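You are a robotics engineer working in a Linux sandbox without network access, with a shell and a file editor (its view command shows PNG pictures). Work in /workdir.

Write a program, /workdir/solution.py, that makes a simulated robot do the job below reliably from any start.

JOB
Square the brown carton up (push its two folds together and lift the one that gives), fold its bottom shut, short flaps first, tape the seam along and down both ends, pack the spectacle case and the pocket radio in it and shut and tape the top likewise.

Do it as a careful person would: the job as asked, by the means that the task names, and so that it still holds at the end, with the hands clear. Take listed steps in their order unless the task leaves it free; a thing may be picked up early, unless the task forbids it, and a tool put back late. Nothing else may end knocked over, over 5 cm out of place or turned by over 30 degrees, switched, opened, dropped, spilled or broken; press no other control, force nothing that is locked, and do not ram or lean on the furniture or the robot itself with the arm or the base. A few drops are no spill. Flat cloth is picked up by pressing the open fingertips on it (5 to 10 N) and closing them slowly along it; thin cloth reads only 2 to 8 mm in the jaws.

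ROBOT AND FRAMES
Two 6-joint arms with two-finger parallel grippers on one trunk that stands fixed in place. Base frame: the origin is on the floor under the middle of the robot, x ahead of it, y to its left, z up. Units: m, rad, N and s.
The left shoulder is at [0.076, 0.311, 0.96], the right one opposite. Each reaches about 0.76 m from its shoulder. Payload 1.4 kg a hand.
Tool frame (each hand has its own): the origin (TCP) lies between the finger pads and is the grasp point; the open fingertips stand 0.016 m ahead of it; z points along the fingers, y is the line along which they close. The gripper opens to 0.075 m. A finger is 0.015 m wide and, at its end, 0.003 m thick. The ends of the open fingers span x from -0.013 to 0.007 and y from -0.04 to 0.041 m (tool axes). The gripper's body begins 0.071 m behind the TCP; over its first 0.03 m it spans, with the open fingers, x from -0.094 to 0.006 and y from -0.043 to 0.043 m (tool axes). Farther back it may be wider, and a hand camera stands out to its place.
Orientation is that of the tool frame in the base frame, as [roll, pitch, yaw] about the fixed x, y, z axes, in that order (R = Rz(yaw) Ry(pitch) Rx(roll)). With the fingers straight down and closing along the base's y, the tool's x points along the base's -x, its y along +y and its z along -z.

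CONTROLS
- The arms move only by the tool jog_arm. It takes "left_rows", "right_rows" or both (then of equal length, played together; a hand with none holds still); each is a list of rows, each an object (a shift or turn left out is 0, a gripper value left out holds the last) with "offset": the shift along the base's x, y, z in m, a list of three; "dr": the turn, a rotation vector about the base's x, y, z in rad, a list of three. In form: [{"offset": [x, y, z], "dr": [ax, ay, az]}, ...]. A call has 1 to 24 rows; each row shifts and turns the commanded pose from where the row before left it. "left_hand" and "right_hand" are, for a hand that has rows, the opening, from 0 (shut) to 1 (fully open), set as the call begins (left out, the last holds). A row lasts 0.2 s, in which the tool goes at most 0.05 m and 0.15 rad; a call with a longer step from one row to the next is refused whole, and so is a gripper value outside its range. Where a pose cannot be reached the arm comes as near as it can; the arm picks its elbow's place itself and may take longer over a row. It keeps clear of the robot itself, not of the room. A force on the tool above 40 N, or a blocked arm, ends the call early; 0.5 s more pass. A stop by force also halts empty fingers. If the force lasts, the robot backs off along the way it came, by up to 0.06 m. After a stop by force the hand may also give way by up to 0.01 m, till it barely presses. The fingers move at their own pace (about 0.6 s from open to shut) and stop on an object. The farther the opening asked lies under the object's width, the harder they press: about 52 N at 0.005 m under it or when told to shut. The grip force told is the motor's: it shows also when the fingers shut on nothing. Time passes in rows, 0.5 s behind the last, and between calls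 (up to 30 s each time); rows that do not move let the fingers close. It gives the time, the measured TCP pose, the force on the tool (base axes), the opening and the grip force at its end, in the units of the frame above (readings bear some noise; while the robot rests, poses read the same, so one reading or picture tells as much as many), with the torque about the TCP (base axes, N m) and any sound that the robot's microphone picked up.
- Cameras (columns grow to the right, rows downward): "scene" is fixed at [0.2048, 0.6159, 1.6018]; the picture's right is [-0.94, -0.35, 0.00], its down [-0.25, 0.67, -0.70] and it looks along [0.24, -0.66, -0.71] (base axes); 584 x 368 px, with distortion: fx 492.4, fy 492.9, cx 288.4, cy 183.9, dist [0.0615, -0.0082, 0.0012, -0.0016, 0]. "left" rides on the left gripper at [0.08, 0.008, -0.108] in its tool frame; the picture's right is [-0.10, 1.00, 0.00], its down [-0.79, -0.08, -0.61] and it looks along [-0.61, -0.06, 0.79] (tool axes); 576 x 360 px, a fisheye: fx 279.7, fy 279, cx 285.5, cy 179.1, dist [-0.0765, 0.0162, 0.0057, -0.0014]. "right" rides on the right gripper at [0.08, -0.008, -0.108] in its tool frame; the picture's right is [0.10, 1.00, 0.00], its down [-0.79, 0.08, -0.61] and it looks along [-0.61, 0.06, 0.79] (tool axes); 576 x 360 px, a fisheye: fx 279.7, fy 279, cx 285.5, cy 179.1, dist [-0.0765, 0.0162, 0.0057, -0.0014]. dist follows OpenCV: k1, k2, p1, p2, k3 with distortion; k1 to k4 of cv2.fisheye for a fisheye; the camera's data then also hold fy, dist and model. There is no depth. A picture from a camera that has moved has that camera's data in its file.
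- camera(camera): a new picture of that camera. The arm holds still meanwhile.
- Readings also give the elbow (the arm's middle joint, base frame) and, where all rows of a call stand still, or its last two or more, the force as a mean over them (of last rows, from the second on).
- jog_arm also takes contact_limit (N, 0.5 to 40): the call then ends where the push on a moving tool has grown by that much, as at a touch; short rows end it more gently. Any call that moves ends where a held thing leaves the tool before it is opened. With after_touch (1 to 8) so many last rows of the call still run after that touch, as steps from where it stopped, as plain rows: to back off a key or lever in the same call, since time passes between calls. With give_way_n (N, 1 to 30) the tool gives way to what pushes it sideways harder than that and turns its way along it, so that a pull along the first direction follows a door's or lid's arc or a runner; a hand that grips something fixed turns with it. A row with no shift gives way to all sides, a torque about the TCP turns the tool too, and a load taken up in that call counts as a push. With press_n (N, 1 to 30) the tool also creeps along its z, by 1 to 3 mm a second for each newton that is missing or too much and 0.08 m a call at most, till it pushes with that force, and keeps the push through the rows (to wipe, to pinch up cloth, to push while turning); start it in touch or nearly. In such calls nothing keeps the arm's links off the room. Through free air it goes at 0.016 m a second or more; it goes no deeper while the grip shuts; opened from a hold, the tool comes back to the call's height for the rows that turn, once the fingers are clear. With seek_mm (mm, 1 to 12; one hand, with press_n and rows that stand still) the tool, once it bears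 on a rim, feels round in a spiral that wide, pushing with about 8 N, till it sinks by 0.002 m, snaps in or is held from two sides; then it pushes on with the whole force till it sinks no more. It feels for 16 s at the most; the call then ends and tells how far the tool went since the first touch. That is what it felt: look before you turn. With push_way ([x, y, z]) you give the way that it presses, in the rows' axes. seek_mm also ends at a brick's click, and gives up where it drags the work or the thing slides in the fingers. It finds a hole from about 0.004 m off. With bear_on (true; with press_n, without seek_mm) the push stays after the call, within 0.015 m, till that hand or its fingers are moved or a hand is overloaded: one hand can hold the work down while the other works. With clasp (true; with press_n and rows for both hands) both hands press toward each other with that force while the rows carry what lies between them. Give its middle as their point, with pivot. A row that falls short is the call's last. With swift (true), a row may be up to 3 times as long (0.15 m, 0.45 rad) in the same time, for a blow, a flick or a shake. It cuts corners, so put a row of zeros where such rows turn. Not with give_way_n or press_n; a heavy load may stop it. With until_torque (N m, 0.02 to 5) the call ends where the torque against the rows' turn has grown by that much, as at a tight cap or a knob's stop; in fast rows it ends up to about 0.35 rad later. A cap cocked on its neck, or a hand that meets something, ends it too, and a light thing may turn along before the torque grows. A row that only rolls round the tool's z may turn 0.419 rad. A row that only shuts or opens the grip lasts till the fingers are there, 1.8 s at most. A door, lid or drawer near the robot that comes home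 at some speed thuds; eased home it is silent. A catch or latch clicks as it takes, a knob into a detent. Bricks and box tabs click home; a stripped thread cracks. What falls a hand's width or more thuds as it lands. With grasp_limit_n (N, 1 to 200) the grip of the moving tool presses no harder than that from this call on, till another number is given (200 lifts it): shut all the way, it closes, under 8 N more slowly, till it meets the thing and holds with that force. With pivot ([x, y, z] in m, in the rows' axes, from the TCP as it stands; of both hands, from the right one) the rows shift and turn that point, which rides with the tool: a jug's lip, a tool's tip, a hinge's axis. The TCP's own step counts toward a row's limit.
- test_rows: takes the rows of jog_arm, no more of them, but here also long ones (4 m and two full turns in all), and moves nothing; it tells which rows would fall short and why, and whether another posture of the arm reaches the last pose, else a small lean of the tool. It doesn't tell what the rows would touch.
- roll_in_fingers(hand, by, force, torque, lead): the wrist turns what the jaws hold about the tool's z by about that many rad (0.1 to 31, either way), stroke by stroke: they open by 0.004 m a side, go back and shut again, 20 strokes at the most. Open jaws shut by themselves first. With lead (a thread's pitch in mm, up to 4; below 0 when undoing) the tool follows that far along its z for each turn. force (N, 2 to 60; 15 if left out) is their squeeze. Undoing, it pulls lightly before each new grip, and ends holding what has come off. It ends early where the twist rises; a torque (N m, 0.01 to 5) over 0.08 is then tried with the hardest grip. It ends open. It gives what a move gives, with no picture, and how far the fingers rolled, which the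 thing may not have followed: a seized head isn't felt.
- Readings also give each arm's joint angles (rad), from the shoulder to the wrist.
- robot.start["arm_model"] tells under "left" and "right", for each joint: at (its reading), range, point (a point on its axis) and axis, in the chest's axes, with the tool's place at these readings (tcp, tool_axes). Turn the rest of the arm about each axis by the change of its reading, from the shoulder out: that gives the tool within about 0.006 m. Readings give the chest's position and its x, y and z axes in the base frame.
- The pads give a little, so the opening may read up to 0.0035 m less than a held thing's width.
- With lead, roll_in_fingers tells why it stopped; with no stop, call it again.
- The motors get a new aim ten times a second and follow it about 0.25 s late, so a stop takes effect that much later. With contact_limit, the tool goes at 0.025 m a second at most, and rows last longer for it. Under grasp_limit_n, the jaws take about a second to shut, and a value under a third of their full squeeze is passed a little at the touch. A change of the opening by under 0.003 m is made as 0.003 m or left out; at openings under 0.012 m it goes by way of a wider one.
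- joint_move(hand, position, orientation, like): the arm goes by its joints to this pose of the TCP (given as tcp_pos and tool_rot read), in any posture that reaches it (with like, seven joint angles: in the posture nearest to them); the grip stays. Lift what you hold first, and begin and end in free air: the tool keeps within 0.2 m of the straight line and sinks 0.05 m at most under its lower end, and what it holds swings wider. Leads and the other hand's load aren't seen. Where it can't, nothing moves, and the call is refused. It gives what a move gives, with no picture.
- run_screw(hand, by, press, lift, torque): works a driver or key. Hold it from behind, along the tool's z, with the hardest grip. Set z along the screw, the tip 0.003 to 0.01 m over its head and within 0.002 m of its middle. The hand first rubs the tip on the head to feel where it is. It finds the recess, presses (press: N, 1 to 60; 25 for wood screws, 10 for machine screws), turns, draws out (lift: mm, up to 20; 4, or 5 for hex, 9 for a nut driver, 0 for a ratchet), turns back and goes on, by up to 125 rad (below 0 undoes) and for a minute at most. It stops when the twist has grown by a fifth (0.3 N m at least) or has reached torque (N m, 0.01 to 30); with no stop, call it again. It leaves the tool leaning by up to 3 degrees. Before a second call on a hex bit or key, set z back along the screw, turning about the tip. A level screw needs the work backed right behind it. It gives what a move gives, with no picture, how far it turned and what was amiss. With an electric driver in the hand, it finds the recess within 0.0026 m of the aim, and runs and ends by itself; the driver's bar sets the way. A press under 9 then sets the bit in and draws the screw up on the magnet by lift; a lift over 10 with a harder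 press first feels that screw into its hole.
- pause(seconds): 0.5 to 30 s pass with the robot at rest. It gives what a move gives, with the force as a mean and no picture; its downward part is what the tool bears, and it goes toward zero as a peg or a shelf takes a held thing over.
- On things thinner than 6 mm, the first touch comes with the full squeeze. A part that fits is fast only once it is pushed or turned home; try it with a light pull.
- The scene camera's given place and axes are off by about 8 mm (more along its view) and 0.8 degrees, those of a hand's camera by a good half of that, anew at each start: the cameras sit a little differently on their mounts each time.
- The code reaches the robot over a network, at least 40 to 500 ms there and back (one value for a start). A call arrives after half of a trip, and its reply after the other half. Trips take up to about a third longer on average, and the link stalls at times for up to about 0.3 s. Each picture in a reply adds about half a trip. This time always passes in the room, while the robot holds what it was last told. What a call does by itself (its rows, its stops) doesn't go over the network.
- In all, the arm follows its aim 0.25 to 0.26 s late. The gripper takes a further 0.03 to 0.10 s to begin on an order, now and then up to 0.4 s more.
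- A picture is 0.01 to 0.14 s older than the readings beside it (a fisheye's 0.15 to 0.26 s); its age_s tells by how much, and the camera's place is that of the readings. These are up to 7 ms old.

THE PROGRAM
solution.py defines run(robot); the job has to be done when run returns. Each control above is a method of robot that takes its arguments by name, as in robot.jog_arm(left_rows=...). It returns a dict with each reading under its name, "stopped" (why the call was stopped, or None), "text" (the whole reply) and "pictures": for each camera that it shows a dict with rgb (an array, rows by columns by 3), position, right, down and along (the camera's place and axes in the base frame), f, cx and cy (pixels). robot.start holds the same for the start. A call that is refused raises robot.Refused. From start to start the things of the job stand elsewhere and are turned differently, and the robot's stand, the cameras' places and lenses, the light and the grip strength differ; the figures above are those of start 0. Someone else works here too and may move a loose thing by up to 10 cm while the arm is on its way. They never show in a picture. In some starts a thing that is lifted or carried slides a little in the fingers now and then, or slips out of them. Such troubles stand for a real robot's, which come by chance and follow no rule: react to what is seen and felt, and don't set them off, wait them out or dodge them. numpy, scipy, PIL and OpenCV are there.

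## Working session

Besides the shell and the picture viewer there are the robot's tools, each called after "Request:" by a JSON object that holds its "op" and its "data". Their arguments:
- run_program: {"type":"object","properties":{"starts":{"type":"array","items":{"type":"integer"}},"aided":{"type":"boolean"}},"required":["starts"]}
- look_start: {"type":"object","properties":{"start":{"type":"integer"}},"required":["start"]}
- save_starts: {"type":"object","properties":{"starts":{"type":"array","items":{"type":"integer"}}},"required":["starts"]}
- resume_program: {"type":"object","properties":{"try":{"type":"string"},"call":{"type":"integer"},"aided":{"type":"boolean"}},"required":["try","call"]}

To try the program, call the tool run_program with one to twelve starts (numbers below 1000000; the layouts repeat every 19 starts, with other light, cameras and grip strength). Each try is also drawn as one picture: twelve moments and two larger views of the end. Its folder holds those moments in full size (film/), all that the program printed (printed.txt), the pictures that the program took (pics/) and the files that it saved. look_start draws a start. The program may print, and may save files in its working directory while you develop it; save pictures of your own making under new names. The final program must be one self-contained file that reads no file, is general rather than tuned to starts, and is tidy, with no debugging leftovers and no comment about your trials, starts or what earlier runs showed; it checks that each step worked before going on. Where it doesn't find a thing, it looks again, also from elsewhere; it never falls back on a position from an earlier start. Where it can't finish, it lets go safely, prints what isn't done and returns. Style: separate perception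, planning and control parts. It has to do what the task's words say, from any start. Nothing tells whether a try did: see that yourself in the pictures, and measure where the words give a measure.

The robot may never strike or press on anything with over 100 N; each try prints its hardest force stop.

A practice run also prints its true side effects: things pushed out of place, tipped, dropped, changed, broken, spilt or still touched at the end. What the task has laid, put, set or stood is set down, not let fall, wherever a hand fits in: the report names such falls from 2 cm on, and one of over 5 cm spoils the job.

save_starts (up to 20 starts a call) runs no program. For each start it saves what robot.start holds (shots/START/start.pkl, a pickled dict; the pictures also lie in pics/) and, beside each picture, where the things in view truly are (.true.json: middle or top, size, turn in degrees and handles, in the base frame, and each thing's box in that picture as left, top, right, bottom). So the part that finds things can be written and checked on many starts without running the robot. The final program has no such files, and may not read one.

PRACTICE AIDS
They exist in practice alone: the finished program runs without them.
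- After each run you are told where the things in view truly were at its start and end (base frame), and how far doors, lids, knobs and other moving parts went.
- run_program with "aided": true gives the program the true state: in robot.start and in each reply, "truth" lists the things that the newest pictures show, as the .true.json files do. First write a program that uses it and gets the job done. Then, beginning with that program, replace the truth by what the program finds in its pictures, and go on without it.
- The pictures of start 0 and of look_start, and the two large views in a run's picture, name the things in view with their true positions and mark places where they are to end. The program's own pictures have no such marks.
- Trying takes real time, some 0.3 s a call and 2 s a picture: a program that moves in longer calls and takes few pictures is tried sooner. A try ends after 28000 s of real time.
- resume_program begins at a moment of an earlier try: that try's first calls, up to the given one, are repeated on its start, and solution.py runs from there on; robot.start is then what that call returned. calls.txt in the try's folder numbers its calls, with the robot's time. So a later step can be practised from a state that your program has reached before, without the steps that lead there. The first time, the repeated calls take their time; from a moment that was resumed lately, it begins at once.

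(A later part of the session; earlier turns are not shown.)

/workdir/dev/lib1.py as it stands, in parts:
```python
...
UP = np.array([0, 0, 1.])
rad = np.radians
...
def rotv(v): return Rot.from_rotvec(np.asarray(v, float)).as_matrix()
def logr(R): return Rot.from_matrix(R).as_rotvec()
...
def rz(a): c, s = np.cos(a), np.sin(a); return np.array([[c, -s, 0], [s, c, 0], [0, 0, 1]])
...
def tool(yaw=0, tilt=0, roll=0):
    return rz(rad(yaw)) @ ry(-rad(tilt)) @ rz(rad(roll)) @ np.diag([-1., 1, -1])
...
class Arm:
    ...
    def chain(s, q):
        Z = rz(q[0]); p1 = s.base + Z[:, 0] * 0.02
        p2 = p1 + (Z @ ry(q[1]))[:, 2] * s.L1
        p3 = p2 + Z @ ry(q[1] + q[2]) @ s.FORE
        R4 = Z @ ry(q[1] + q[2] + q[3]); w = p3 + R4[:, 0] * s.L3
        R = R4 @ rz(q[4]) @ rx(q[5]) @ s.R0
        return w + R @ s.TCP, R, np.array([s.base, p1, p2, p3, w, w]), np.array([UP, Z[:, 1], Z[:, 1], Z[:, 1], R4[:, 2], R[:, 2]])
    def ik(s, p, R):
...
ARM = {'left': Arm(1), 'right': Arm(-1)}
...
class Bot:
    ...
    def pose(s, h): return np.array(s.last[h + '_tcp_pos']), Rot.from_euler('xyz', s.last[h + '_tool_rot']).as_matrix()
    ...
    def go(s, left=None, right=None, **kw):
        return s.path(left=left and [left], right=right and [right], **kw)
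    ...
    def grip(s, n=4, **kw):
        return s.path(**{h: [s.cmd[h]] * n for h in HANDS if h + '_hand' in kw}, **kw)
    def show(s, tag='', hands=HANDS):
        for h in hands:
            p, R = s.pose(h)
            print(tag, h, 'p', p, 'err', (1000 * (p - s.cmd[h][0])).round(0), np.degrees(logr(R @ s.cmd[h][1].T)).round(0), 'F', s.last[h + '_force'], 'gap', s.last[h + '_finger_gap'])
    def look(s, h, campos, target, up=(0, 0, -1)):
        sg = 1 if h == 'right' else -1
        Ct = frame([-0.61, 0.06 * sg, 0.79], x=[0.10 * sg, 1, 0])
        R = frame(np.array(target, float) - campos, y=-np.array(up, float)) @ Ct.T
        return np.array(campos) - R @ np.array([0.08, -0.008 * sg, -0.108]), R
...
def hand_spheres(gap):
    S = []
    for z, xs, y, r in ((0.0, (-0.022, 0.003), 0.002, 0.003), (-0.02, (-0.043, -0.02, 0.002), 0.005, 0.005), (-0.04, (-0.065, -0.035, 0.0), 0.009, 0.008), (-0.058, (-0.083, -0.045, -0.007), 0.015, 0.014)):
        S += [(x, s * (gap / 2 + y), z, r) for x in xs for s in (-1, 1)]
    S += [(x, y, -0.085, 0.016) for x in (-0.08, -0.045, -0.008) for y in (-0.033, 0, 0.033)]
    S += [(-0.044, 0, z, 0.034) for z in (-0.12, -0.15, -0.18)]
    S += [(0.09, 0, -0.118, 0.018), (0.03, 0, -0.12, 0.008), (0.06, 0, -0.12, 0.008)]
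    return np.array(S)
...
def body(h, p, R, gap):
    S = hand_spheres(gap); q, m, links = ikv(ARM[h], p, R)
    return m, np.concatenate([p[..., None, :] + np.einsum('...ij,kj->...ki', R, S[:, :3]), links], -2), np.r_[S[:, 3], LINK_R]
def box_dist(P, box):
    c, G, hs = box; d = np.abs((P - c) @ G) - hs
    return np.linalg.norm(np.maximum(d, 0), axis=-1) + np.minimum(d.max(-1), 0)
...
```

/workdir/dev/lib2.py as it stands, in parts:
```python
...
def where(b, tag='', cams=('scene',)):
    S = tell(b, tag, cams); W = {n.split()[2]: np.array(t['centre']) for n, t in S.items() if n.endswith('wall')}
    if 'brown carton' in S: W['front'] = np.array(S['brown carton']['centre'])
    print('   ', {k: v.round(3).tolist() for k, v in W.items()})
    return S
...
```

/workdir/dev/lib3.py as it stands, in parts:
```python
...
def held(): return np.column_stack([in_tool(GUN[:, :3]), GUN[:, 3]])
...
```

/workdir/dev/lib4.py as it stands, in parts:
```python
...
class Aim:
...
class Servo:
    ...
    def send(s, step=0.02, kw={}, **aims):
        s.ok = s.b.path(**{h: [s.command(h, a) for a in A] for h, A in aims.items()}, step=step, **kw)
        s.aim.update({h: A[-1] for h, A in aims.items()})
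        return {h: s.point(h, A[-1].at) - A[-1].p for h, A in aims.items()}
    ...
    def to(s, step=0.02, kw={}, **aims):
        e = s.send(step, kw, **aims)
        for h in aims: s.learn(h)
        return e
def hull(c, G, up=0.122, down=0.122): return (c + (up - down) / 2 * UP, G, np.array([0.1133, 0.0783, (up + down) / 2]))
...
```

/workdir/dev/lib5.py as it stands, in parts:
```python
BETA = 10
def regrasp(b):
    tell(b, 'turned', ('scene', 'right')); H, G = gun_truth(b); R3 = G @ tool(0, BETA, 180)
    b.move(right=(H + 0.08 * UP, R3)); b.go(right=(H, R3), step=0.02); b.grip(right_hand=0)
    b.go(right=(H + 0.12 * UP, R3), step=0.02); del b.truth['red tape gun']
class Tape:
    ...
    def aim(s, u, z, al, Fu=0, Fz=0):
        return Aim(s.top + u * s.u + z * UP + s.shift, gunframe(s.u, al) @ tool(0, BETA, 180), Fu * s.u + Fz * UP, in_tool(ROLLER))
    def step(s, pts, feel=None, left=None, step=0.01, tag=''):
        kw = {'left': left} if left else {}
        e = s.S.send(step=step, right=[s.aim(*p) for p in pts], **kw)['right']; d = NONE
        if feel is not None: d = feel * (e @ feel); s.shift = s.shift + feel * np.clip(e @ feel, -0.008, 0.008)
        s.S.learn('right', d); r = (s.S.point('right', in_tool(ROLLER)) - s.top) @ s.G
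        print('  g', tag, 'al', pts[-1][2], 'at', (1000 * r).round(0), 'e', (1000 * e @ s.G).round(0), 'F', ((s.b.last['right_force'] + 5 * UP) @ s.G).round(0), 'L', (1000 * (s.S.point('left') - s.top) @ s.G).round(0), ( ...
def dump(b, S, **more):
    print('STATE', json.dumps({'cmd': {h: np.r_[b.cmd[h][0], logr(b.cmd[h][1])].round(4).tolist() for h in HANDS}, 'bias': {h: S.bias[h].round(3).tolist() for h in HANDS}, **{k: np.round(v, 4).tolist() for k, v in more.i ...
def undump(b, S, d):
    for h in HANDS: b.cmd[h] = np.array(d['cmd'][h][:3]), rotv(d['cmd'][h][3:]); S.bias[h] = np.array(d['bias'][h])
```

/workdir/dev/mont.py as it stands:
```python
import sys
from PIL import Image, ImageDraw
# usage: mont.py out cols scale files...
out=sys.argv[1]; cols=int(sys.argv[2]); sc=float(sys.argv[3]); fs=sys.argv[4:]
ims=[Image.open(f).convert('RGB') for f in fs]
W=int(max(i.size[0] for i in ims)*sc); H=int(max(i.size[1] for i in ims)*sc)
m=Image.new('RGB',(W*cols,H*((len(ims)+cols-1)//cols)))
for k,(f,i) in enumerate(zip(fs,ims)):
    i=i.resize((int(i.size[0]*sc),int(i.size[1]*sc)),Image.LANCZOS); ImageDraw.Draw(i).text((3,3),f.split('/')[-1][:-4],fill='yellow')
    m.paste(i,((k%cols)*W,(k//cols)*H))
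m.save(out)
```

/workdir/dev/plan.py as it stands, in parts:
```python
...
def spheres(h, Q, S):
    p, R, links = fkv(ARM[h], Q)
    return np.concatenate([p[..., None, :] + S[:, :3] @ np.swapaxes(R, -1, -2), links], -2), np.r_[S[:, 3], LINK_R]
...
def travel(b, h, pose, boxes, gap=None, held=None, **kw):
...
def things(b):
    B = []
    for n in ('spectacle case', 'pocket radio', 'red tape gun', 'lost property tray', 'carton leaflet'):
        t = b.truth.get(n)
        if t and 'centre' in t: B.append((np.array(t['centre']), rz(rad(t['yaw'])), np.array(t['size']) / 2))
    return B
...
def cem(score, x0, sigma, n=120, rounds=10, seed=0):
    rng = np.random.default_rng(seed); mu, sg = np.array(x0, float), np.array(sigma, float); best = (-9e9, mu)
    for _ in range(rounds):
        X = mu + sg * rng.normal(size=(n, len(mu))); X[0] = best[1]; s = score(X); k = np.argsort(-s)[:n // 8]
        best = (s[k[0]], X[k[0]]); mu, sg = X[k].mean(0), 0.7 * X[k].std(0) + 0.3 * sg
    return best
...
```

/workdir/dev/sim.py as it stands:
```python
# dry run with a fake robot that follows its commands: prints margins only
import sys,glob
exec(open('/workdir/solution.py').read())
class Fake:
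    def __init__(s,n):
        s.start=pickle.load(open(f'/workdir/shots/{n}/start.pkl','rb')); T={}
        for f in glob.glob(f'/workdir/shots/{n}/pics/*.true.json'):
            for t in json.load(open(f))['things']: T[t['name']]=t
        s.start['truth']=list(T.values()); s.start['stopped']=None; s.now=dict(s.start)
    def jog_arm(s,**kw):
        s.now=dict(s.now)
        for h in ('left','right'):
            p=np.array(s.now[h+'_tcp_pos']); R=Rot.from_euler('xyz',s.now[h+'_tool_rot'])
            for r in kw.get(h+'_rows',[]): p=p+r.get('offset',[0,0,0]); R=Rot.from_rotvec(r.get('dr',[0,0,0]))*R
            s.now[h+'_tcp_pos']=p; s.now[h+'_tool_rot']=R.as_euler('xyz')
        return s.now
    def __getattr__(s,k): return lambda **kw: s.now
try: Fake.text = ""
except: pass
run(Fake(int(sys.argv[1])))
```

Request:
{"op": "resume_program", "data": {"try": "039_start11", "call": 183, "aided": true}}

```text
start 11: the program ran to its end; ended at 408 s after 49 calls; force stops 0; side effects: tape gun is still touched; picture: runs/046_start11/film.png
truly, at the start (base frame, m): brown carton middle [0.494, -0.051, 0.737], turned -87.0 degrees; spectacle case middle [0.577, 0.24, 0.757], turned 114.0 degrees; brown carton inside top [0.455, -0.053, 0.813], turned -87.0 degrees; pocket radio middle [0.546, 0.316, 0.77], turned -160.0 degrees; brown carton back bottom flap middle [0.418, -0.205, 0.746], turned to 0.0 degrees (shut 90.0, open 0.0); red tape gun middle [0.56, -0.484, 0.764], turned 4.0 degrees; brown carton back wall middle [0.502, -0.201, 0.746], turned to 178.0 degrees (shut 90.0, open 0.0); brown carton back top flap middle [0.586, -0.197, 0.746], turned to 0.0 degrees (shut 90.0, open 0.0)
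truly, at the end (base frame, m): brown carton middle [0.381, -0.182, 0.86], turned -48.0 degrees; spectacle case middle [0.577, 0.24, 0.757], turned 114.0 degrees; brown carton inside top [0.436, -0.129, 0.901], turned -48.0 degrees; pocket radio middle [0.546, 0.316, 0.77], turned -160.0 degrees; red tape gun middle [0.324, 0.003, 1.044], turned -48.0 degrees; brown carton left bottom flap middle [0.387, -0.078, 0.898], turned to 90.9 degrees (shut 90.0, open 0.0); brown carton left wall middle [0.365, -0.05, 0.854], turned to 87.5 degrees (shut 90.0, open 0.0); brown carton front bottom flap middle [0.407, -0.154, 0.906], turned to 90.3 degrees (shut 90.0, open 0.0); brown carton back bottom flap middle [0.468, -0.107, 0.908], turned to 90.0 degrees (shut 90.0, open 0.0); lost property tray middle [0.562, 0.277, 0.742], turned 112.0 degrees; brown carton left top flap middle [0.37, -0.053, 0.775], turned to 1.1 degrees (shut 90.0, open 0.0); brown carton back wall middle [0.499, -0.083, 0.863], turned to 92.5 degrees (shut 90.0, open 0.0); brown carton back top flap middle [0.503, -0.086, 0.779], turned to 0.8 degrees (shut 90.0, open 0.0); brown carton front top flap middle [0.386, -0.184, 0.776], turned to 0.3 degrees (shut 90.0, open 0.0)
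truly, parts that move: brown carton back bottom flap turns from 90 (shut) to 0 (open) degrees: 0 at the start, 0 to 90 on the way, 90 at the end; brown carton back wall turns from 90 (shut) to 0 (open) degrees: 178 at the start, 92.5 to 178 on the way, 92.5 at the end; brown carton back top flap turns from 90 (shut) to 0 (open) degrees: 0 at the start, 0 to 1.1 on the way, 0.8 at the end; brown carton left wall turns from 90 (shut) to 0 (open) degrees: 87.4 at the start, 87.4 to 87.5 on the way, 87.5 at the end; brown carton left bottom flap turns from 90 (shut) to 0 (open) degrees: 90.9 at the start, 90.9 to 90.9 on the way, 90.9 at the end; brown carton left top flap turns from 90 (shut) to 0 (open) degrees: 1.1 at the start, 1.1 to 1.1 on the way, 1.1 at the end; brown carton front bottom flap turns from 90 (shut) to 0 (open) degrees: 53 at the start, 53 to 90.3 on the way, 90.3 at the end; brown carton front top flap turns from 90 (shut) to 0 (open) degrees: -0 at the start, -0 to 0.3 on the way, 0.3 at the end
] handle [-2.  3.  0.] -49.0 90
STATE {"cmd": {"left": [0.3944, -0.078, 0.8569, 1.1109, 2.4926, -0.2457], "right": [0.4634, -0.1405, 1.142, -0.8314, 1.4739, 0.2592]}, "bias": {"left": [0.0, 0.0, 0.0, 0.0, 0.0, 0.0], "right": [0.004, -0.023, 0.016, -0.079, -0.014, -0.025]}, "shift": [-0.0108, 0.012, -0.0016]}
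[free] t=389 c=[0.388, -0.186, 0.856] yaw=-48.0 tilt=90 lbf=91 lw=88 fbf=90 kbf=90 F [3.7, -3.7, 1.4] [1.1, -0.5, -0.7]
    {'left': [0.372, -0.054, 0.856], 'back': [0.506, -0.087, 0.856], 'right': [0.522, -0.219, 0.856], 'front': [0.388, -0.186, 0.856]}
SOUND heard rip
SOUND heard rip
  g  al 62 at [29. -2.  9.] e [-10.  -2.  -1.] F [ 0. -0.  5.] L [-267.  206.   97.] [1. 1. 1.]
  g  al 52 at [16.  0.  9.] e [-3.  0. -0.] F [2. 1. 7.] L [-268.  206.   97.] [2. 0. 1.]
[run] t=398 c=[0.388, -0.186, 0.856] yaw=-48.0 tilt=90 lbf=91 fbf=90 kbf=90 lw=88 F [1.3, -1.2, 0.6] [1.5, -0.7, 2.1]
    {'left': [0.372, -0.054, 0.856], 'back': [0.506, -0.087, 0.856], 'right': [0.522, -0.219, 0.856], 'front': [0.388, -0.186, 0.856]}
SOUND heard rip
  g  al 45 at [-14.   4.   9.] e [-8.  4. -0.] F [ 1. -0.  6.] L [-268.  206.   97.] [ 1.  1. -0.]
SOUND heard rip
  g  al 40 at [-37.   4.   9.] e [-6.  4.  0.] F [ 1. -0.  6.] L [-268.  206.   97.] [ 1. -1.  1.]
SOUND heard rip
  g  al 40 at [-57.   2.   9.] e [-0.  2.  0.] F [ 1. -1.  4.] L [-268.  206.   97.] [1. 1. 0.]
[run] t=403 c=[0.388, -0.186, 0.856] yaw=-48.0 tilt=90 lbf=91 lw=88 fbf=90 kbf=90 F [1.1, -0.4, 0.4] [-0.1, -1.8, -0.6]
    {'left': [0.372, -0.054, 0.856], 'back': [0.506, -0.087, 0.856], 'right': [0.522, -0.219, 0.856], 'front': [0.388, -0.186, 0.856]}
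SOUND heard rip
  g  al 40 at [-82.   1.  10.] e [-0.  1.  0.] F [ 1. -1.  4.] L [-268.  205.   97.] [ 1. -0. -0.]
SOUND heard rip
  g  al 40 at [-109.    1.    9.] e [-3.  1. -1.] F [1. 1. 4.] L [-268.  205.   97.] [0. 0. 1.]
[run] t=407 c=[0.381, -0.182, 0.86] yaw=-48.0 tilt=89 lbf=91 lw=88 fbf=90 kbf=90 F [0.2, 0.0, 0.7] [1.2, -0.4, -0.8]
    {'left': [0.365, -0.05, 0.854], 'back': [0.499, -0.083, 0.863], 'right': [0.515, -0.215, 0.868], 'front': [0.381, -0.182, 0.86]}
[] t=407 c=[0.381, -0.182, 0.86] yaw=-48.0 tilt=89 lbf=91 lw=88 fbf=90 kbf=90 F [0.2, 0.0, 0.7] [1.2, -0.4, -0.8]
STATE {"cmd": {"left": [0.4077, 0.2071, 1.008, 0.5911, 2.2062, -0.2757], "right": [0.2819, 0.0634, 1.0796, -1.0954, 1.2502, -0.1525]}, "bias": {"left": [0.0, 0.0, 0.0, 0.0, 0.0, 0.0], "right": [0.0, 0.012, -0.011, -0.029, -0.034, -0.083]}, "shift": [-0.0108, 0.012, -0.0033]}
```

```bash
cd /workdir; sed -n 12,32p runs/046_start11/printed.txt | cut -c1-160; ls runs/046_start11/pics/*.png; python dev/mont.py pics/a.png 2 1.3 $(ls runs/046_start11/pics/*.png | tail -8 | sed -n '1,2p;4,8p' | head -7 | tail -6)
```

```text
  g  al 80 at [123.   2. -37.] e [ 0.  2. -2.] F [ 4.  1. -1.] L [-28.  -0.   6.] [-1. -1. 12.]
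  g  al 80 at [123.   2. -22.] e [-0.  2.  0.] F [ 2. -3. -1.] L [-28.  -0.   6.] [-1.  1. 12.]
SOUND heard rip
  g  al 80 at [123.   1. -10.] e [ 0.  1. -0.] F [ 4. -0.  0.] L [-28.  -0.   6.] [-2. -0. 12.]
  g 0 al 80 at [119.   2.   3.] e [-4.  2.  5.] F [4. 1. 2.] L [-28.  -0.   6.] [-2.  0. 12.]
SOUND heard rip
  g 25 al 78 at [72.  5. 10.] e [-46.   5.   7.] F [1. 1. 5.] L [-28.  -0.   6.] [ 0.  1. 12.]
  g 50 al 76 at [75.  6. 10.] e [-33.   6.   6.] F [ 1. -0.  4.] L [-27.  -0.   6.] [-2.  0. 12.]
SOUND heard rip
  g 75 al 74 at [102.   4.  10.] e [4. 4. 8.] F [ 0. -0.  4.] L [-28.  -0.   6.] [-1.  0. 12.]
  g 90 al 72 at [110.  -3.  11.] e [13. -3.  1.] F [0. 0. 2.] L [-28.  -0.   6.] [-2. -0. 13.]
  g  al 72 at [95. -5. 11.] e [11. -5.  0.] F [2. 0. 4.] L [-27.  -0.   6.] [-1. -0. 12.]
  g  al 72 at [73. -4. 11.] e [ 4. -4. -0.] F [-0.  0.  4.] L [-27.  -0.   6.] [-1. -0. 14.]
  g  al 72 at [55.  2. 10.] e [ 1.  2. -0.] F [2. 0. 5.] L [-27.  -1.   6.] [-1.  0. 12.]
[top] t=385 c=[0.388, -0.186, 0.856] yaw=-48.0 tilt=90 lbf=91 fbf=90 kbf=90 lw=88 F [-0.5, 1.0, 12.4] [1.3, -1.4, -0.1]
    {'left': [0.372, -0.054, 0.856], 'back': [0.506, -0.087, 0.856], 'right': [0.522, -0.219, 0.856], 'front': [0.388, -0.186, 0.856]}
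   gun  read roller [ 0.485 -0.176  0.915] true-read [-1.  1.  1.] handle [-2.  3.  0.] -49.0 90
STATE {"cmd": {"left": [0.3944, -0.078, 0.8569, 1.1109, 2.4926, -0.2457], "right": [0.4634, -0.1405, 1.142, -0.8314, 1.4739, 0.2592]}, "bias": {"left": [0.0, 0.
[free] t=389 c=[0.388, -0.186, 0.856] yaw=-48.0 tilt=90 lbf=91 lw=88 fbf=90 kbf=90 F [3.7, -3.7, 1.4] [1.1, -0.5, -0.7]
    {'left': [0.372, -0.054, 0.856], 'back': [0.506, -0.087, 0.856], 'right': [0.522, -0.219, 0.856], 'front': [0.388, -0.186, 0.856]}
SOUND heard rip
runs/046_start11/pics/225_right.png
runs/046_start11/pics/226_scene.png
runs/046_start11/pics/227_right.png
runs/046_start11/pics/261_scene.png
runs/046_start11/pics/262_left.png
runs/046_start11/pics/264_scene.png
runs/046_start11/pics/265_left.png
runs/046_start11/pics/269_scene.png
runs/046_start11/pics/273_scene.png
runs/046_start11/pics/276_scene.png
runs/046_start11/pics/277_left.png
```

View /workdir/pics/a.png

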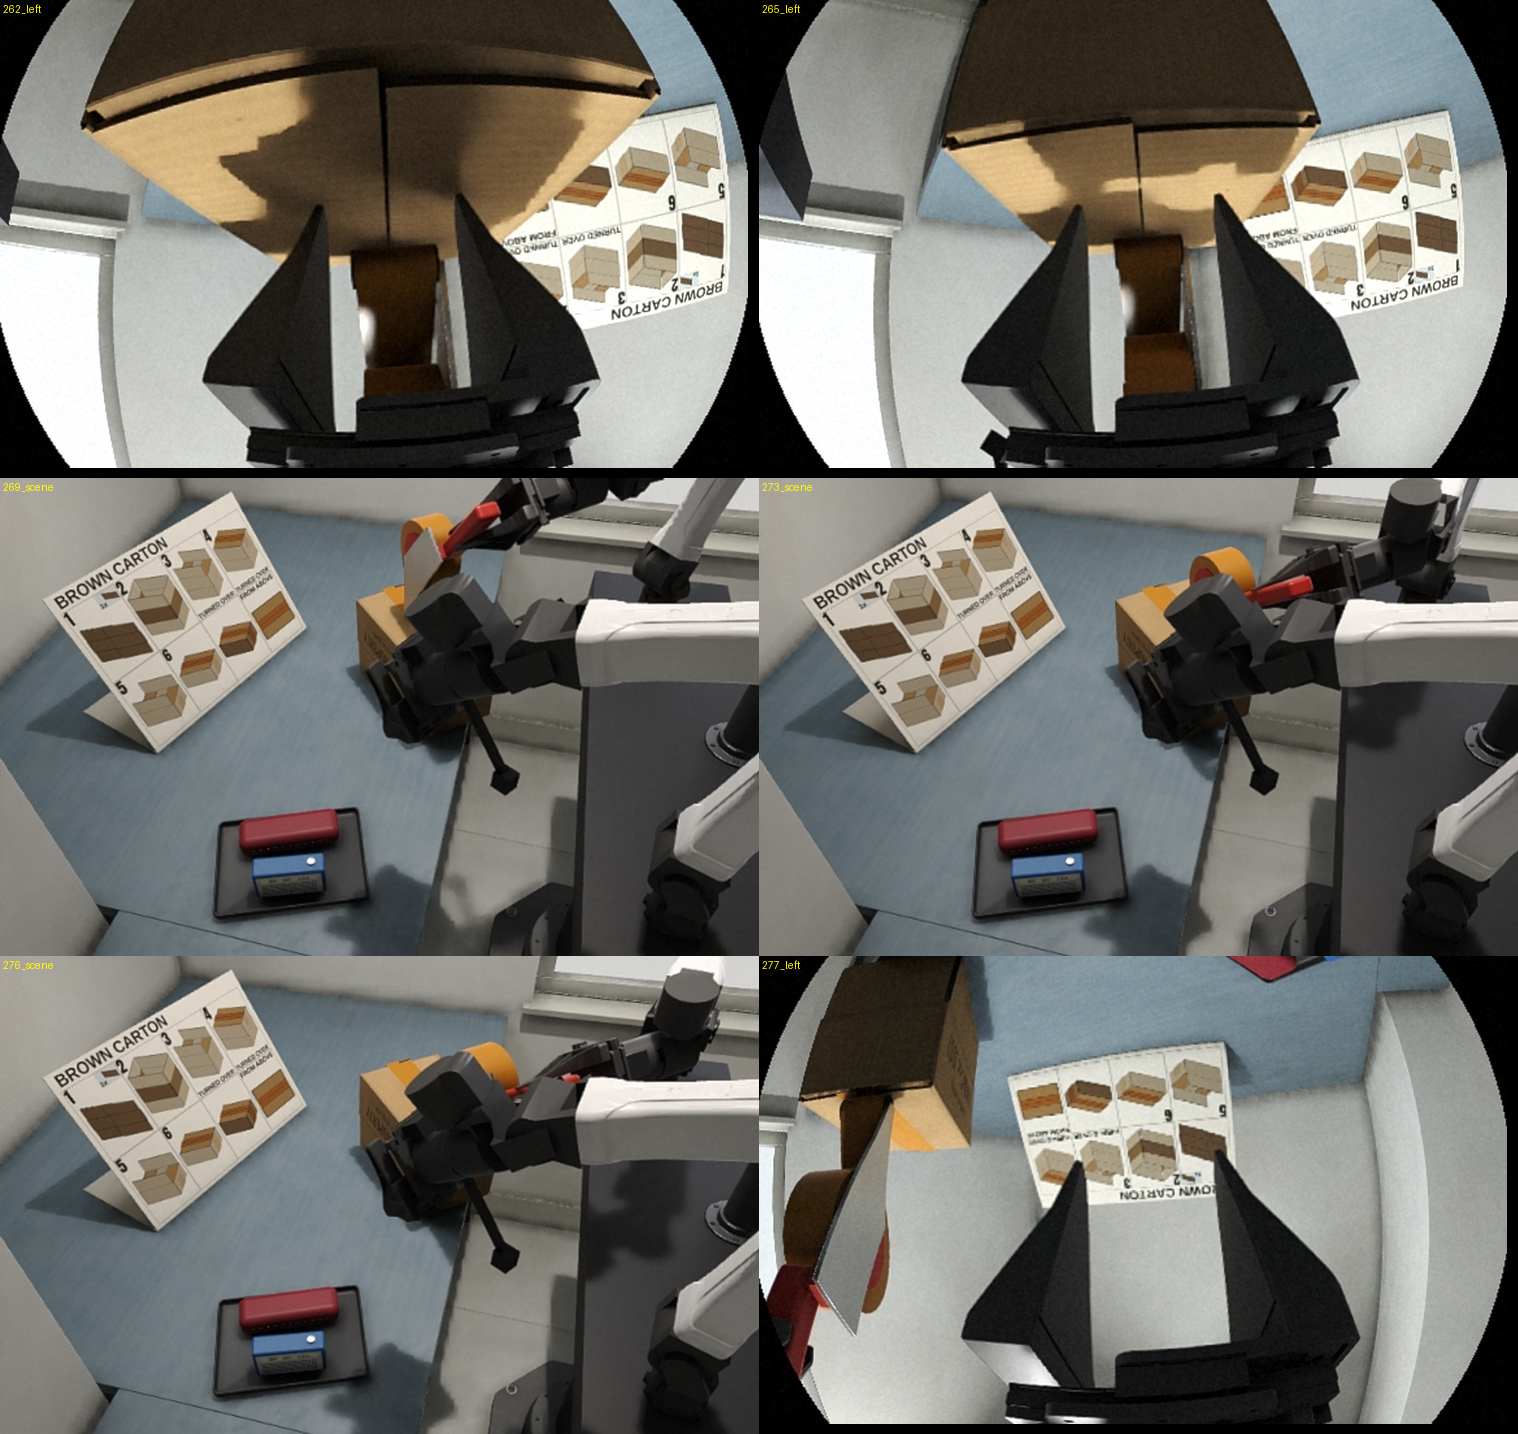

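```bash
cd /workdir/dev
cat >> lib5.py <<'EOF'
def sweep_spheres(T, pts):
    Q = np.array([ARM['right'].ik(*T.aim(*p).pose())[0] for p in pts]); X, r = spheres('right', Q, np.vstack([hand_spheres(0.022), held()]))
    return X.reshape(-1, 3), np.tile(r, len(Q))
def sink(h, q, at, F):
    """command offset of the TCP that gives the force F"""
    A = ARM[h]; p, R, P, Ax = A.chain(q); return np.linalg.norm(A.chain(q + np.cross(Ax, p + R @ at - P) @ F / A.KP)[0] - p)
def steady(T, pts, boxes, gap=0.0):
    Y, ro = sweep_spheres(T, pts); SP = hand_spheres(gap); depth = np.r_[0.016 - SP[:, 2], np.ones(5)]
    def make(X): 
        P = T.top + np.clip(X[:, :1], -0.085, 0.07) * T.u + np.clip(X[:, 1:2], 0, 0.06) * T.G[:, 1] + 0.002 * UP
        return P, Rot.from_euler('ZYZ', X[:, 2:] * [1, -1, 1]).as_matrix() @ np.diag([-1., 1, -1])
    def parts(X):
        P, R = make(X); m, Z, rr = body('left', P - R @ TIPPT, R, gap)
        D = (np.sqrt(np.maximum((Z * Z).sum(-1)[..., None] - 2 * Z @ Y.T + (Y * Y).sum(-1), 0)) - ro).min(-1) - rr
        d = np.min([box_dist(Z, x) for x in boxes], 0) - rr
        return m, D.min(-1), (d / np.minimum(0.02, 0.25 * depth)).min(-1), (P - T.top) @ T.G, -R[:, 2, 2]
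    def score(X):
        m, D, c, p, down = parts(X); return np.minimum(np.minimum(np.minimum(m / 0.3, D / 0.04), c), 1) - 4 * p[:, 1] - 1.5 * abs(p[:, 0]) + 0.3 * down
    best = max((cem(score, [-0.04, 0.03, rad(T.psi + y), 0.8, r], [0.04, 0.03, 0.4, 0.2, 0.6], n=80, rounds=10) for y, r in ((-30, 0), (-50, 1), (-50, -1))), key=lambda o: o[0])
    P, R = make(best[1][None]); m, D, c, p, down = parts(best[1][None])
    print('steady margin %.2f clear %.3f %.1f' % (m[0], D[0], c[0]), p[0].round(3), np.degrees(best[1][2:]).round(0), 'sink %.3f' % sink('left', ARM['left'].ik(*Aim(P[0], R[0]).pose())[0], TIPPT, -10 * UP))
    return P[0], R[0]
EOF
cat > t2.py <<'EOF'
exec(open('/workdir/solution.py').read())
import time
for z in (0.905,0.833):
  for x,y,psi in ((.447,-.137,-48),(.447,-.137,-35),(.447,-.137,-60),(.45,-.25,-48),(.45,-.25,-60),(.45,-.08,-45),(.50,-.15,-45),(.40,-.15,-45)):
    T=Tape(None,[x,y,z],psi); pts=[(-0.07,0.012,35),(-0.11,0.012,30),(-0.126,-0.01,28),(-0.126,-0.045,28),(-0.126,-0.045,55)]
    allp=[(0.125,-0.045,80),(0.12,0.012,75),(0.06,0.012,70),(0,0.012,45)]+pts
    print(z,x,y,psi,[round(ARM['right'].ik(*T.aim(*p).pose())[1],2) for p in allp]); t=time.time()
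    steady(T,pts,[(T.top-0.1*UP,T.G,np.array([.1133,.0783,.1]))])
print(time.time()-t)
EOF
./mk.sh lib1.py lib2.py plan.py lib3.py lib4.py lib5.py e24.py; python t2.py | sed 's/np.float64//g'
```

```text
0.905 0.447 -0.137 -48 [(0.8), (0.88), (0.98), (0.68), (0.69), (0.7), (0.64), (0.62), (0.68)]
steady margin 0.57 clear 0.038 1.2 [-0.076  0.06   0.002] [-98.  50.  44.] sink 0.056
0.905 0.447 -0.137 -35 [(0.58), (0.63), (0.8), (0.58), (0.46), (0.47), (0.43), (0.36), (0.48)]
steady margin 0.32 clear 0.040 1.4 [0.001 0.03  0.002] [-88.  49.  55.] sink 0.070
0.905 0.447 -0.137 -60 [(0.91), (1.05), (0.95), (0.83), (0.68), (0.56), (0.52), (0.52), (0.77)]
steady margin 0.81 clear 0.008 1.1 [-0.085  0.06   0.002] [-85.  51.  43.] sink 0.062
0.905 0.45 -0.25 -48 [(0.51), (0.56), (0.72), (0.51), (0.39), (0.39), (0.34), (0.26), (0.41)]
steady margin 0.29 clear 0.037 1.0 [-0.076  0.06   0.002] [-93.  52.  38.] sink 0.074
0.905 0.45 -0.25 -60 [(0.71), (0.78), (0.92), (0.59), (0.58), (0.63), (0.6), (0.56), (0.57)]
steady margin 0.22 clear 0.025 0.9 [-0.085  0.06   0.002] [-100.   64.   82.] sink 0.073
0.905 0.45 -0.08 -45 [(0.9), (0.98), (1.05), (0.8), (0.83), (0.72), (0.67), (0.67), (0.82)]
steady margin 0.68 clear 0.038 1.2 [-0.076  0.06   0.002] [-97.  51.  46.] sink 0.050
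0.905 0.5 -0.15 -45 [(0.72), (0.79), (0.97), (0.73), (0.66), (0.68), (0.66), (0.56), (0.67)]
steady margin 0.29 clear 0.038 1.0 [-0.076  0.06   0.002] [-93.  52.  41.] sink 0.063
0.905 0.4 -0.15 -45 [(0.7), (0.78), (0.86), (0.56), (0.57), (0.58), (0.53), (0.53), (0.56)]
steady margin 0.35 clear 0.040 1.4 [0.001 0.031 0.002] [-97.  50.  55.] sink 0.066
0.833 0.447 -0.137 -48 [(0.8), (0.88), (0.73), (0.47), (0.53), (0.57), (0.46), (0.31), (0.5)]
steady margin 0.48 clear 0.040 1.3 [-0.012  0.057  0.002] [-89.  50.  47.] sink 0.070
0.833 0.447 -0.137 -35 [(0.58), (0.63), (0.8), (0.34), (0.26), (0.3), (0.3), (0.07), (0.26)]
steady margin 0.34 clear 0.040 1.4 [0.003 0.018 0.002] [-94.  50.  58.] sink 0.071
0.833 0.447 -0.137 -60 [(0.71), (0.8), (0.7), (0.63), (0.68), (0.56), (0.52), (0.52), (0.76)]
steady margin 0.68 clear 0.032 0.9 [-0.085  0.06   0.002] [-94.  54.  41.] sink 0.059
0.833 0.45 -0.25 -48 [(0.51), (0.56), (0.72), (0.25), (0.16), (0.2), (0.21), (0.02), (0.17)]
steady margin 0.37 clear 0.038 1.0 [-0.076  0.06   0.002] [-96.  53.  41.] sink 0.075
0.833 0.45 -0.25 -60 [(0.71), (0.78), (0.66), (0.35), (0.39), (0.49), (0.41), (0.24), (0.37)]
steady margin 0.53 clear 0.031 0.8 [-0.085  0.06   0.002] [-90.  56.  45.] sink 0.079
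0.833 0.45 -0.08 -45 [(0.9), (0.98), (0.81), (0.6), (0.67), (0.62), (0.52), (0.39), (0.66)]
steady margin 0.58 clear 0.041 1.5 [-0.007  0.049  0.002] [-90.  49.  57.] sink 0.062
0.833 0.5 -0.15 -45 [(0.72), (0.79), (0.92), (0.53), (0.49), (0.52), (0.38), (0.22), (0.49)]
steady margin 0.33 clear 0.040 1.1 [-0.024  0.06   0.002] [-82.  53.  50.] sink 0.078
0.833 0.4 -0.15 -45 [(0.7), (0.78), (0.59), (0.32), (0.38), (0.49), (0.44), (0.26), (0.36)]
steady margin 0.30 clear 0.040 1.3 [0.02  0.018 0.002] [-99.  48.  39.] sink 0.070
0.1733717918395996
```

```bash
cd /workdir/dev; cat > e25.py <<'EOF'
VERB = True
def run(robot):
    b = Bot(robot); regrasp(b)
    c = np.array([0.447, -0.137, 0.856]); T = Tape(b, c + 0.049 * UP, -48); s = T.u; top = T.top; box_ = [hull(c, T.G)]; S = T.S
    RL = tool(-48, 38); H = top - 0.025 * s
    travel(b, 'left', Aim(H + 0.07 * UP, RL).pose(), box_ + things(b), gap=0.05)
    for z, F in ((0.045, 1), (0.025, 5), (0.007, 8)): S.send(step=0.01, left=[Aim(H + z * UP, RL, -F * UP)] * 2)
    H = H + 0.003 * UP; S.send(left=[Aim(H, RL, -11 * UP + 1.5 * s)])
    travel(b, 'right', T.aim(0.175, -0.01, 80).pose(), box_ + things(b), held=held())
    for u, z in ((0.17, -0.02), (0.155, -0.045), (0.145, -0.045), (0.135, -0.045)): T.step([(u, z, 80)] * 2, step=0.02)
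    for F in (2, 3.5, 4.5): T.step([(0.1253, -0.045, 80, -F)] * 2, feel=s, step=0.007)
    for z in (-0.035, -0.022, -0.01): T.step([(0.1253, z, 80, -4.5, 1)] * 2, feel=s)
    T.step([(0.1253, -0.005, 80, -2, 1), (0.1253, 0.004, 78, -1, 1), (0.119, 0.012, 76, -1, 0), (0.105, 0.012, 74, -1, -2), (0.1, 0.012, 74, -1, -4)], feel=UP, tag='corner')
    for u in (0.085, 0.07): T.step([(u, 0.012, 72, -1, -6)] * 2, feel=UP)
    END = [(-0.07, 0.012, 35), (-0.11, 0.012, 30), (-0.126, -0.01, 28), (-0.126, -0.045, 28), (-0.126, -0.045, 55)]
    shut = [(top - 0.085 * UP, T.G, np.array([0.1133, 0.0783, 0.085]))]; P2, R2 = steady(T, END, shut)
    S.send(left=[Aim(H, RL, -4 * UP), Aim(H + 0.02 * UP, RL), Aim(H + 0.03 * UP - 0.04 * s, RL)])
    travel(b, 'left', Aim(P2 + 0.06 * T.G[:, 1] + 0.02 * UP, R2).pose(), shut + things(b), gap=0)
    for u, al in ((0.05, 62), (0.03, 52), (0.005, 45), (-0.02, 40), (-0.045, 37), (-0.07, 35)): T.step([(u, 0.012, al, -1, -7)] * 2, feel=UP)
    S.to(left=[Aim(P2 + 0.02 * UP, R2)] * 2); e = S.send(step=0.01, left=[Aim(P2, R2, -F * UP) for F in (2, 10)])['left']; print('hold2', (1000 * e @ T.G).round(0), b.last['left_force'])
    where(b, 'hold2', ('scene', 'left')); dump(b, S, shift=T.shift, P2=P2, R2=logr(R2))
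    for u, al in ((-0.09, 33), (-0.105, 31)): T.step([(u, 0.012, al, -1, -5)] * 2, feel=UP)
    T.step([(-0.11, 0.012, 30, -1, -2), (-0.12, 0.011, 30, -1, -1), (-0.128, 0.002, 29, 0, -1), (-0.127, -0.008, 28, 1, -1)], tag='corner')
    for z, F in ((-0.01, 3), (-0.02, 4.5), (-0.033, 4.5), (-0.046, 4.5)): T.step([(-0.1253, z, 28, F, -1)] * 2, feel=s)
    where(b, 'down', ('scene', 'left')); dump(b, S, shift=T.shift)
    for al in (36, 44, 52, 60): T.step([(-0.1253, -0.046, al, 3.5, -1)] * 2, feel=s)
    where(b, 'tilted', ('scene', 'left'))
EOF
./mk.sh lib1.py lib2.py plan.py lib3.py lib4.py lib5.py e25.py; python sim.py 11 2>&1| grep -a -i -E "error|route|steady"
```

```text
steady margin 0.72 clear 0.041 1.2 [-0.057  0.056  0.002] [-90.  53.  58.] sink 0.062
```

Request:
{"op": "resume_program", "data": {"try": "039_start11", "call": 183, "aided": true}}

```text
start 11: the program ran to its end; ended at 422 s after 54 calls; force stops 0; side effects: carton back bottom is still touched; tape gun is still touched; picture: runs/047_start11/film.png
truly, at the start (base frame, m): brown carton middle [0.494, -0.051, 0.737], turned -87.0 degrees; spectacle case middle [0.577, 0.24, 0.757], turned 114.0 degrees; brown carton inside top [0.455, -0.053, 0.813], turned -87.0 degrees; pocket radio middle [0.546, 0.316, 0.77], turned -160.0 degrees; brown carton back bottom flap middle [0.418, -0.205, 0.746], turned to 0.0 degrees (shut 90.0, open 0.0); red tape gun middle [0.56, -0.484, 0.764], turned 4.0 degrees; brown carton back wall middle [0.502, -0.201, 0.746], turned to 178.0 degrees (shut 90.0, open 0.0); brown carton back top flap middle [0.586, -0.197, 0.746], turned to 0.0 degrees (shut 90.0, open 0.0)
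truly, at the end (base frame, m): spectacle case middle [0.577, 0.24, 0.757], turned 114.0 degrees; brown carton inside top [0.456, -0.134, 0.896], turned -42.0 degrees; pocket radio middle [0.546, 0.316, 0.77], turned -160.0 degrees; brown carton left bottom flap middle [0.403, -0.088, 0.898], turned to 90.9 degrees (shut 90.0, open 0.0); brown carton left wall middle [0.376, -0.061, 0.856], turned to 87.5 degrees (shut 90.0, open 0.0); brown carton back bottom flap middle [0.487, -0.11, 0.902], turned to 90.3 degrees (shut 90.0, open 0.0); red tape gun middle [0.349, -0.02, 1.002], turned -47.0 degrees; brown carton back wall middle [0.512, -0.081, 0.856], turned to 92.5 degrees (shut 90.0, open 0.0); brown carton front bottom flap middle [0.43, -0.163, 0.902], turned to 90.3 degrees (shut 90.0, open 0.0); brown carton left top flap middle [0.376, -0.062, 0.777], turned to 1.1 degrees (shut 90.0, open 0.0); brown carton back top flap middle [0.512, -0.081, 0.773], turned to -0.3 degrees (shut 90.0, open 0.0); lost property tray middle [0.562, 0.277, 0.742], turned 112.0 degrees
truly, parts that move: brown carton back bottom flap turns from 90 (shut) to 0 (open) degrees: 0 at the start, 0 to 90.3 on the way, 90.3 at the end; brown carton back wall turns from 90 (shut) to 0 (open) degrees: 178 at the start, 92.5 to 178 on the way, 92.5 at the end; brown carton back top flap turns from 90 (shut) to 0 (open) degrees: 0 at the start, -0.4 to 1.1 on the way, -0.3 at the end; brown carton left wall turns from 90 (shut) to 0 (open) degrees: 87.4 at the start, 87.4 to 87.5 on the way, 87.5 at the end; brown carton left bottom flap turns from 90 (shut) to 0 (open) degrees: 90.9 at the start, 90.9 to 90.9 on the way, 90.9 at the end; brown carton left top flap turns from 90 (shut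) to 0 (open) degrees: 1.1 at the start, 1.1 to 1.1 on the way, 1.1 at the end; brown carton front bottom flap turns from 90 (shut) to 0 (open) degrees: 53 at the start, 53 to 90.3 on the way, 90.3 at the end; brown carton front top flap turns from 90 (shut) to 0 (open) degrees: -0 at the start, -0 to 0.6 on the way, 0.5 at the end
[-2.9, 1.0, 9.0] [0.3, -1.1, 3.2]
    {'left': [0.371, -0.054, 0.856], 'back': [0.506, -0.087, 0.856], 'right': [0.522, -0.219, 0.856], 'front': [0.388, -0.186, 0.856]}
STATE {"cmd": {"left": [0.4313, -0.0037, 0.8676, 1.2606, 2.4925, -1.0073], "right": [0.2918, 0.0455, 1.0526, -1.1414, 1.2257, -0.2041]}, "bias": {"left": [-0.002, 0.007, -0.017, 0.014, 0.002, 0.0], "right": [0.007, 0.016, 0.014, -0.021, -0.013, -0.016]}, "shift": [-0.0012, 0.0013, -0.0036], "P2": [0.4392, -0.0387, 0.907], "R2": [1.246, 2.3118, -1.132]}
SOUND heard rip
  g  al 33 at [-92.  -1.   9.] e [-1. -1.  0.] F [ 1. -1.  5.] L [-77.  63.   6.] [-1. -1. 10.]
SOUND heard rip
  g  al 31 at [-107.    1.    9.] e [-1.  1.  0.] F [ 2. -1.  5.] L [-77.  63.   6.] [ 0. -0. 10.]
  g corner al 28 at [-124.   -2.   -7.] e [ 5. -2.  5.] F [-1.  0.  3.] L [-77.  63.   6.] [-0. -1. 10.]
  g  al 28 at [-121.   -3.  -10.] e [ 6. -3.  3.] F [-2.  1.  2.] L [-77.  63.   6.] [-1. -0. 10.]
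  g  al 28 at [-114.   -5.  -20.] e [ 8. -5.  3.] F [-4.  1.  2.] L [-77.  63.   6.] [ 0. -1.  9.]
SOUND heard rip
  g  al 28 at [-113.    3.  -38.] e [ 0.  3. -1.] F [-4. -0.  2.] L [-77.  63.   6.] [ 0. -1.  9.]
SOUND heard rip
  g  al 28 at [-113.    5.  -49.] e [-0.  5. -0.] F [-4.  0.  2.] L [-77.  63.   6.] [-0. -0. 10.]
[down] t=414 c=[0.404, -0.191, 0.856] yaw=-42.0 tilt=90 lbf=91 lw=88 kbf=90 fbf=90 F [-0.4, 0.0, 9.8] [-2.5, 3.0, -3.3]
    {'left': [0.375, -0.061, 0.856], 'back': [0.512, -0.081, 0.856], 'right': [0.541, -0.211, 0.856], 'front': [0.404, -0.191, 0.856]}
STATE {"cmd": {"left": [0.4313, -0.0037, 0.8676, 1.2606, 2.4925, -1.0073], "right": [0.2735, 0.0625, 0.9866, -1.2536, 1.1174, -0.5443]}, "bias": {"left": [-0.002, 0.007, -0.017, 0.014, 0.002, 0.0], "right": [0.003, 0.02, 0.009, -0.01, -0.004, 0.007]}, "shift": [0.0079, -0.0088, -0.0031]}
  g  al 36 at [-114.    0.  -51.] e [-0.  0. -2.] F [-3. -0.  1.] L [-77.  63.   6.] [-1. -1. 10.]
  g  al 44 at [-113.   -3.  -51.] e [ 1. -3. -2.] F [-4.  0.  0.] L [-77.  63.   6.] [-1. -1. 10.]
SOUND heard snap
  g  al 52 at [-114.   -0.  -50.] e [-1. -0. -1.] F [-4. -1.  0.] L [-77.  63.   6.] [ 1. -1. 10.]
  g  al 60 at [-118.    1.  -50.] e [-4.  1. -1.] F [-5.  1.  2.] L [-77.  63.   6.] [-1. -1. 11.]
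[tilted] t=422 c=[0.405, -0.191, 0.856] yaw=-42.0 tilt=90 lbf=91 lw=88 kbf=90 fbf=90 F [-1.2, -0.1, 10.9] [-3.1, 4.5, -3.4]
    {'left': [0.376, -0.061, 0.856], 'back': [0.512, -0.081, 0.856], 'right': [0.541, -0.211, 0.856], 'front': [0.405, -0.191, 0.856]}
```

```bash
cd /workdir
sed -n 8,22p runs/047_start11/printed.txt | cut -c1-140; tail -2 runs/047_start11/calls.txt; cd dev; cat > e26.py <<'EOF'
VERB = True
def run(robot):
    b = Bot(robot); c = np.array([0.458, -0.136, 0.856]); T = Tape(b, [0.447, -0.137, 0.905], -48); s = T.u; S = T.S
    undump(b, S, {"cmd": {"left": [0.4313, -0.0037, 0.8676, 1.2606, 2.4925, -1.0073], "right": [0.2735, 0.0625, 0.9866, -1.2536, 1.1174, -0.5443]}, "bias": {"left": [-0.002, 0.007, -0.017, 0.014, 0.002, 0.0], "right": [0.003, 0.02, 0.009, -0.01, -0.004, 0.007]}}); T.shift = np.array([0.0079, -0.0088, -0.0031])
    for al in (36, 44, 52, 56): T.step([(-0.1253, -0.046, al, 3.5, -1)] * 2, feel=s)
    T.step([(-0.1253, -0.046, 56, 0, 0), (-0.15, -0.04, 56), (-0.16, 0.0, 56), (-0.16, 0.05, 56)]); where(b, 'off', ('scene', 'left'))
    P2, R2 = np.array([0.4392, -0.0387, 0.907]), rotv([1.246, 2.3118, -1.132]); S.send(left=[Aim(P2, R2), Aim(P2 + 0.03 * UP, R2)])
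    shut = [(c - 0.036 * UP, rz(rad(-42)), np.array([0.1133, 0.0783, 0.085]))]
    H, R3 = np.array([0.488, -0.51, 0.756]), rz(rad(70)) @ tool(0, BETA, 180)
    travel(b, 'right', (H + 0.12 * UP, R3), shut + things(b)[:2], held=held()); b.go(right=(H + 0.02 * UP, R3), step=0.015); b.show('', ['right']); b.go(right=(H + 0.005 * UP, R3), step=0.01); b.grip(right_hand=0.8); b.go(right=(H + 0.1 * UP, R3), step=0.02)
    travel(b, 'left', b.look('left', np.array([0.29, 0.03, 0.98]), c), shut + things(b)); 
    travel(b, 'right', b.look('right', np.array([0.53, -0.40, 0.92]), c), shut + things(b)); where(b, 'look', ('scene', 'left', 'right'))
EOF
./mk.sh lib1.py lib2.py plan.py lib3.py lib4.py lib5.py e26.py; python sim.py 11 2>&1| grep -a -i -E "margin|error|route|steady"
```

```text
  g  al 80 at [124.  -2. -46.] e [-1. -2. -1.] F [ 5. -0.  2.] L [-28.  -0.   6.] [-1.  1. 12.]
  g  al 80 at [123.  -1. -46.] e [-1. -1. -1.] F [5. 0. 1.] L [-28.  -0.   6.] [-2.  0. 12.]
SOUND heard rip
  g  al 80 at [123.   0. -37.] e [ 0.  0. -2.] F [ 5. -1. -1.] L [-28.  -0.   6.] [-2. -1. 13.]
  g  al 80 at [123.   0. -23.] e [-0.  0. -1.] F [ 5. -1. -0.] L [-28.  -0.   6.] [-2.  0. 12.]
SOUND heard rip
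  g  al 80 at [124.   0. -10.] e [ 0.  0. -0.] F [ 5. -1. -1.] L [-28.  -0.   6.] [-1.  0. 13.]
SOUND heard rip
  g corner al 74 at [85. -1. 10.] e [-13.  -1.  -2.] F [2. 0. 6.] L [-28.  -0.   6.] [-0.  0. 12.]
  g  al 72 at [80. -1.  8.] e [-3. -1. -1.] F [ 1. -0.  8.] L [-28.  -0.   5.] [-1.  0. 12.]
  g  al 72 at [71.  0.  8.] e [ 3.  0. -0.] F [1. 1. 7.] L [-28.  -0.   5.] [-3.  1. 12.]
steady margin 0.54 clear 0.038 1.3 [-0.078  0.06   0.002] [-99.  49.  42.] sink 0.055
SOUND heard rip, rip
  g  al 62 at [48. -1.  8.] e [ 0. -1. -0.] F [1. 2. 8.] L [-78. 120.  24.] [-1. -1. -0.]
SOUND heard rip
236 421.8 s camera
237 422.2 s camera
LOW MARGIN {'right': -0.04}
```

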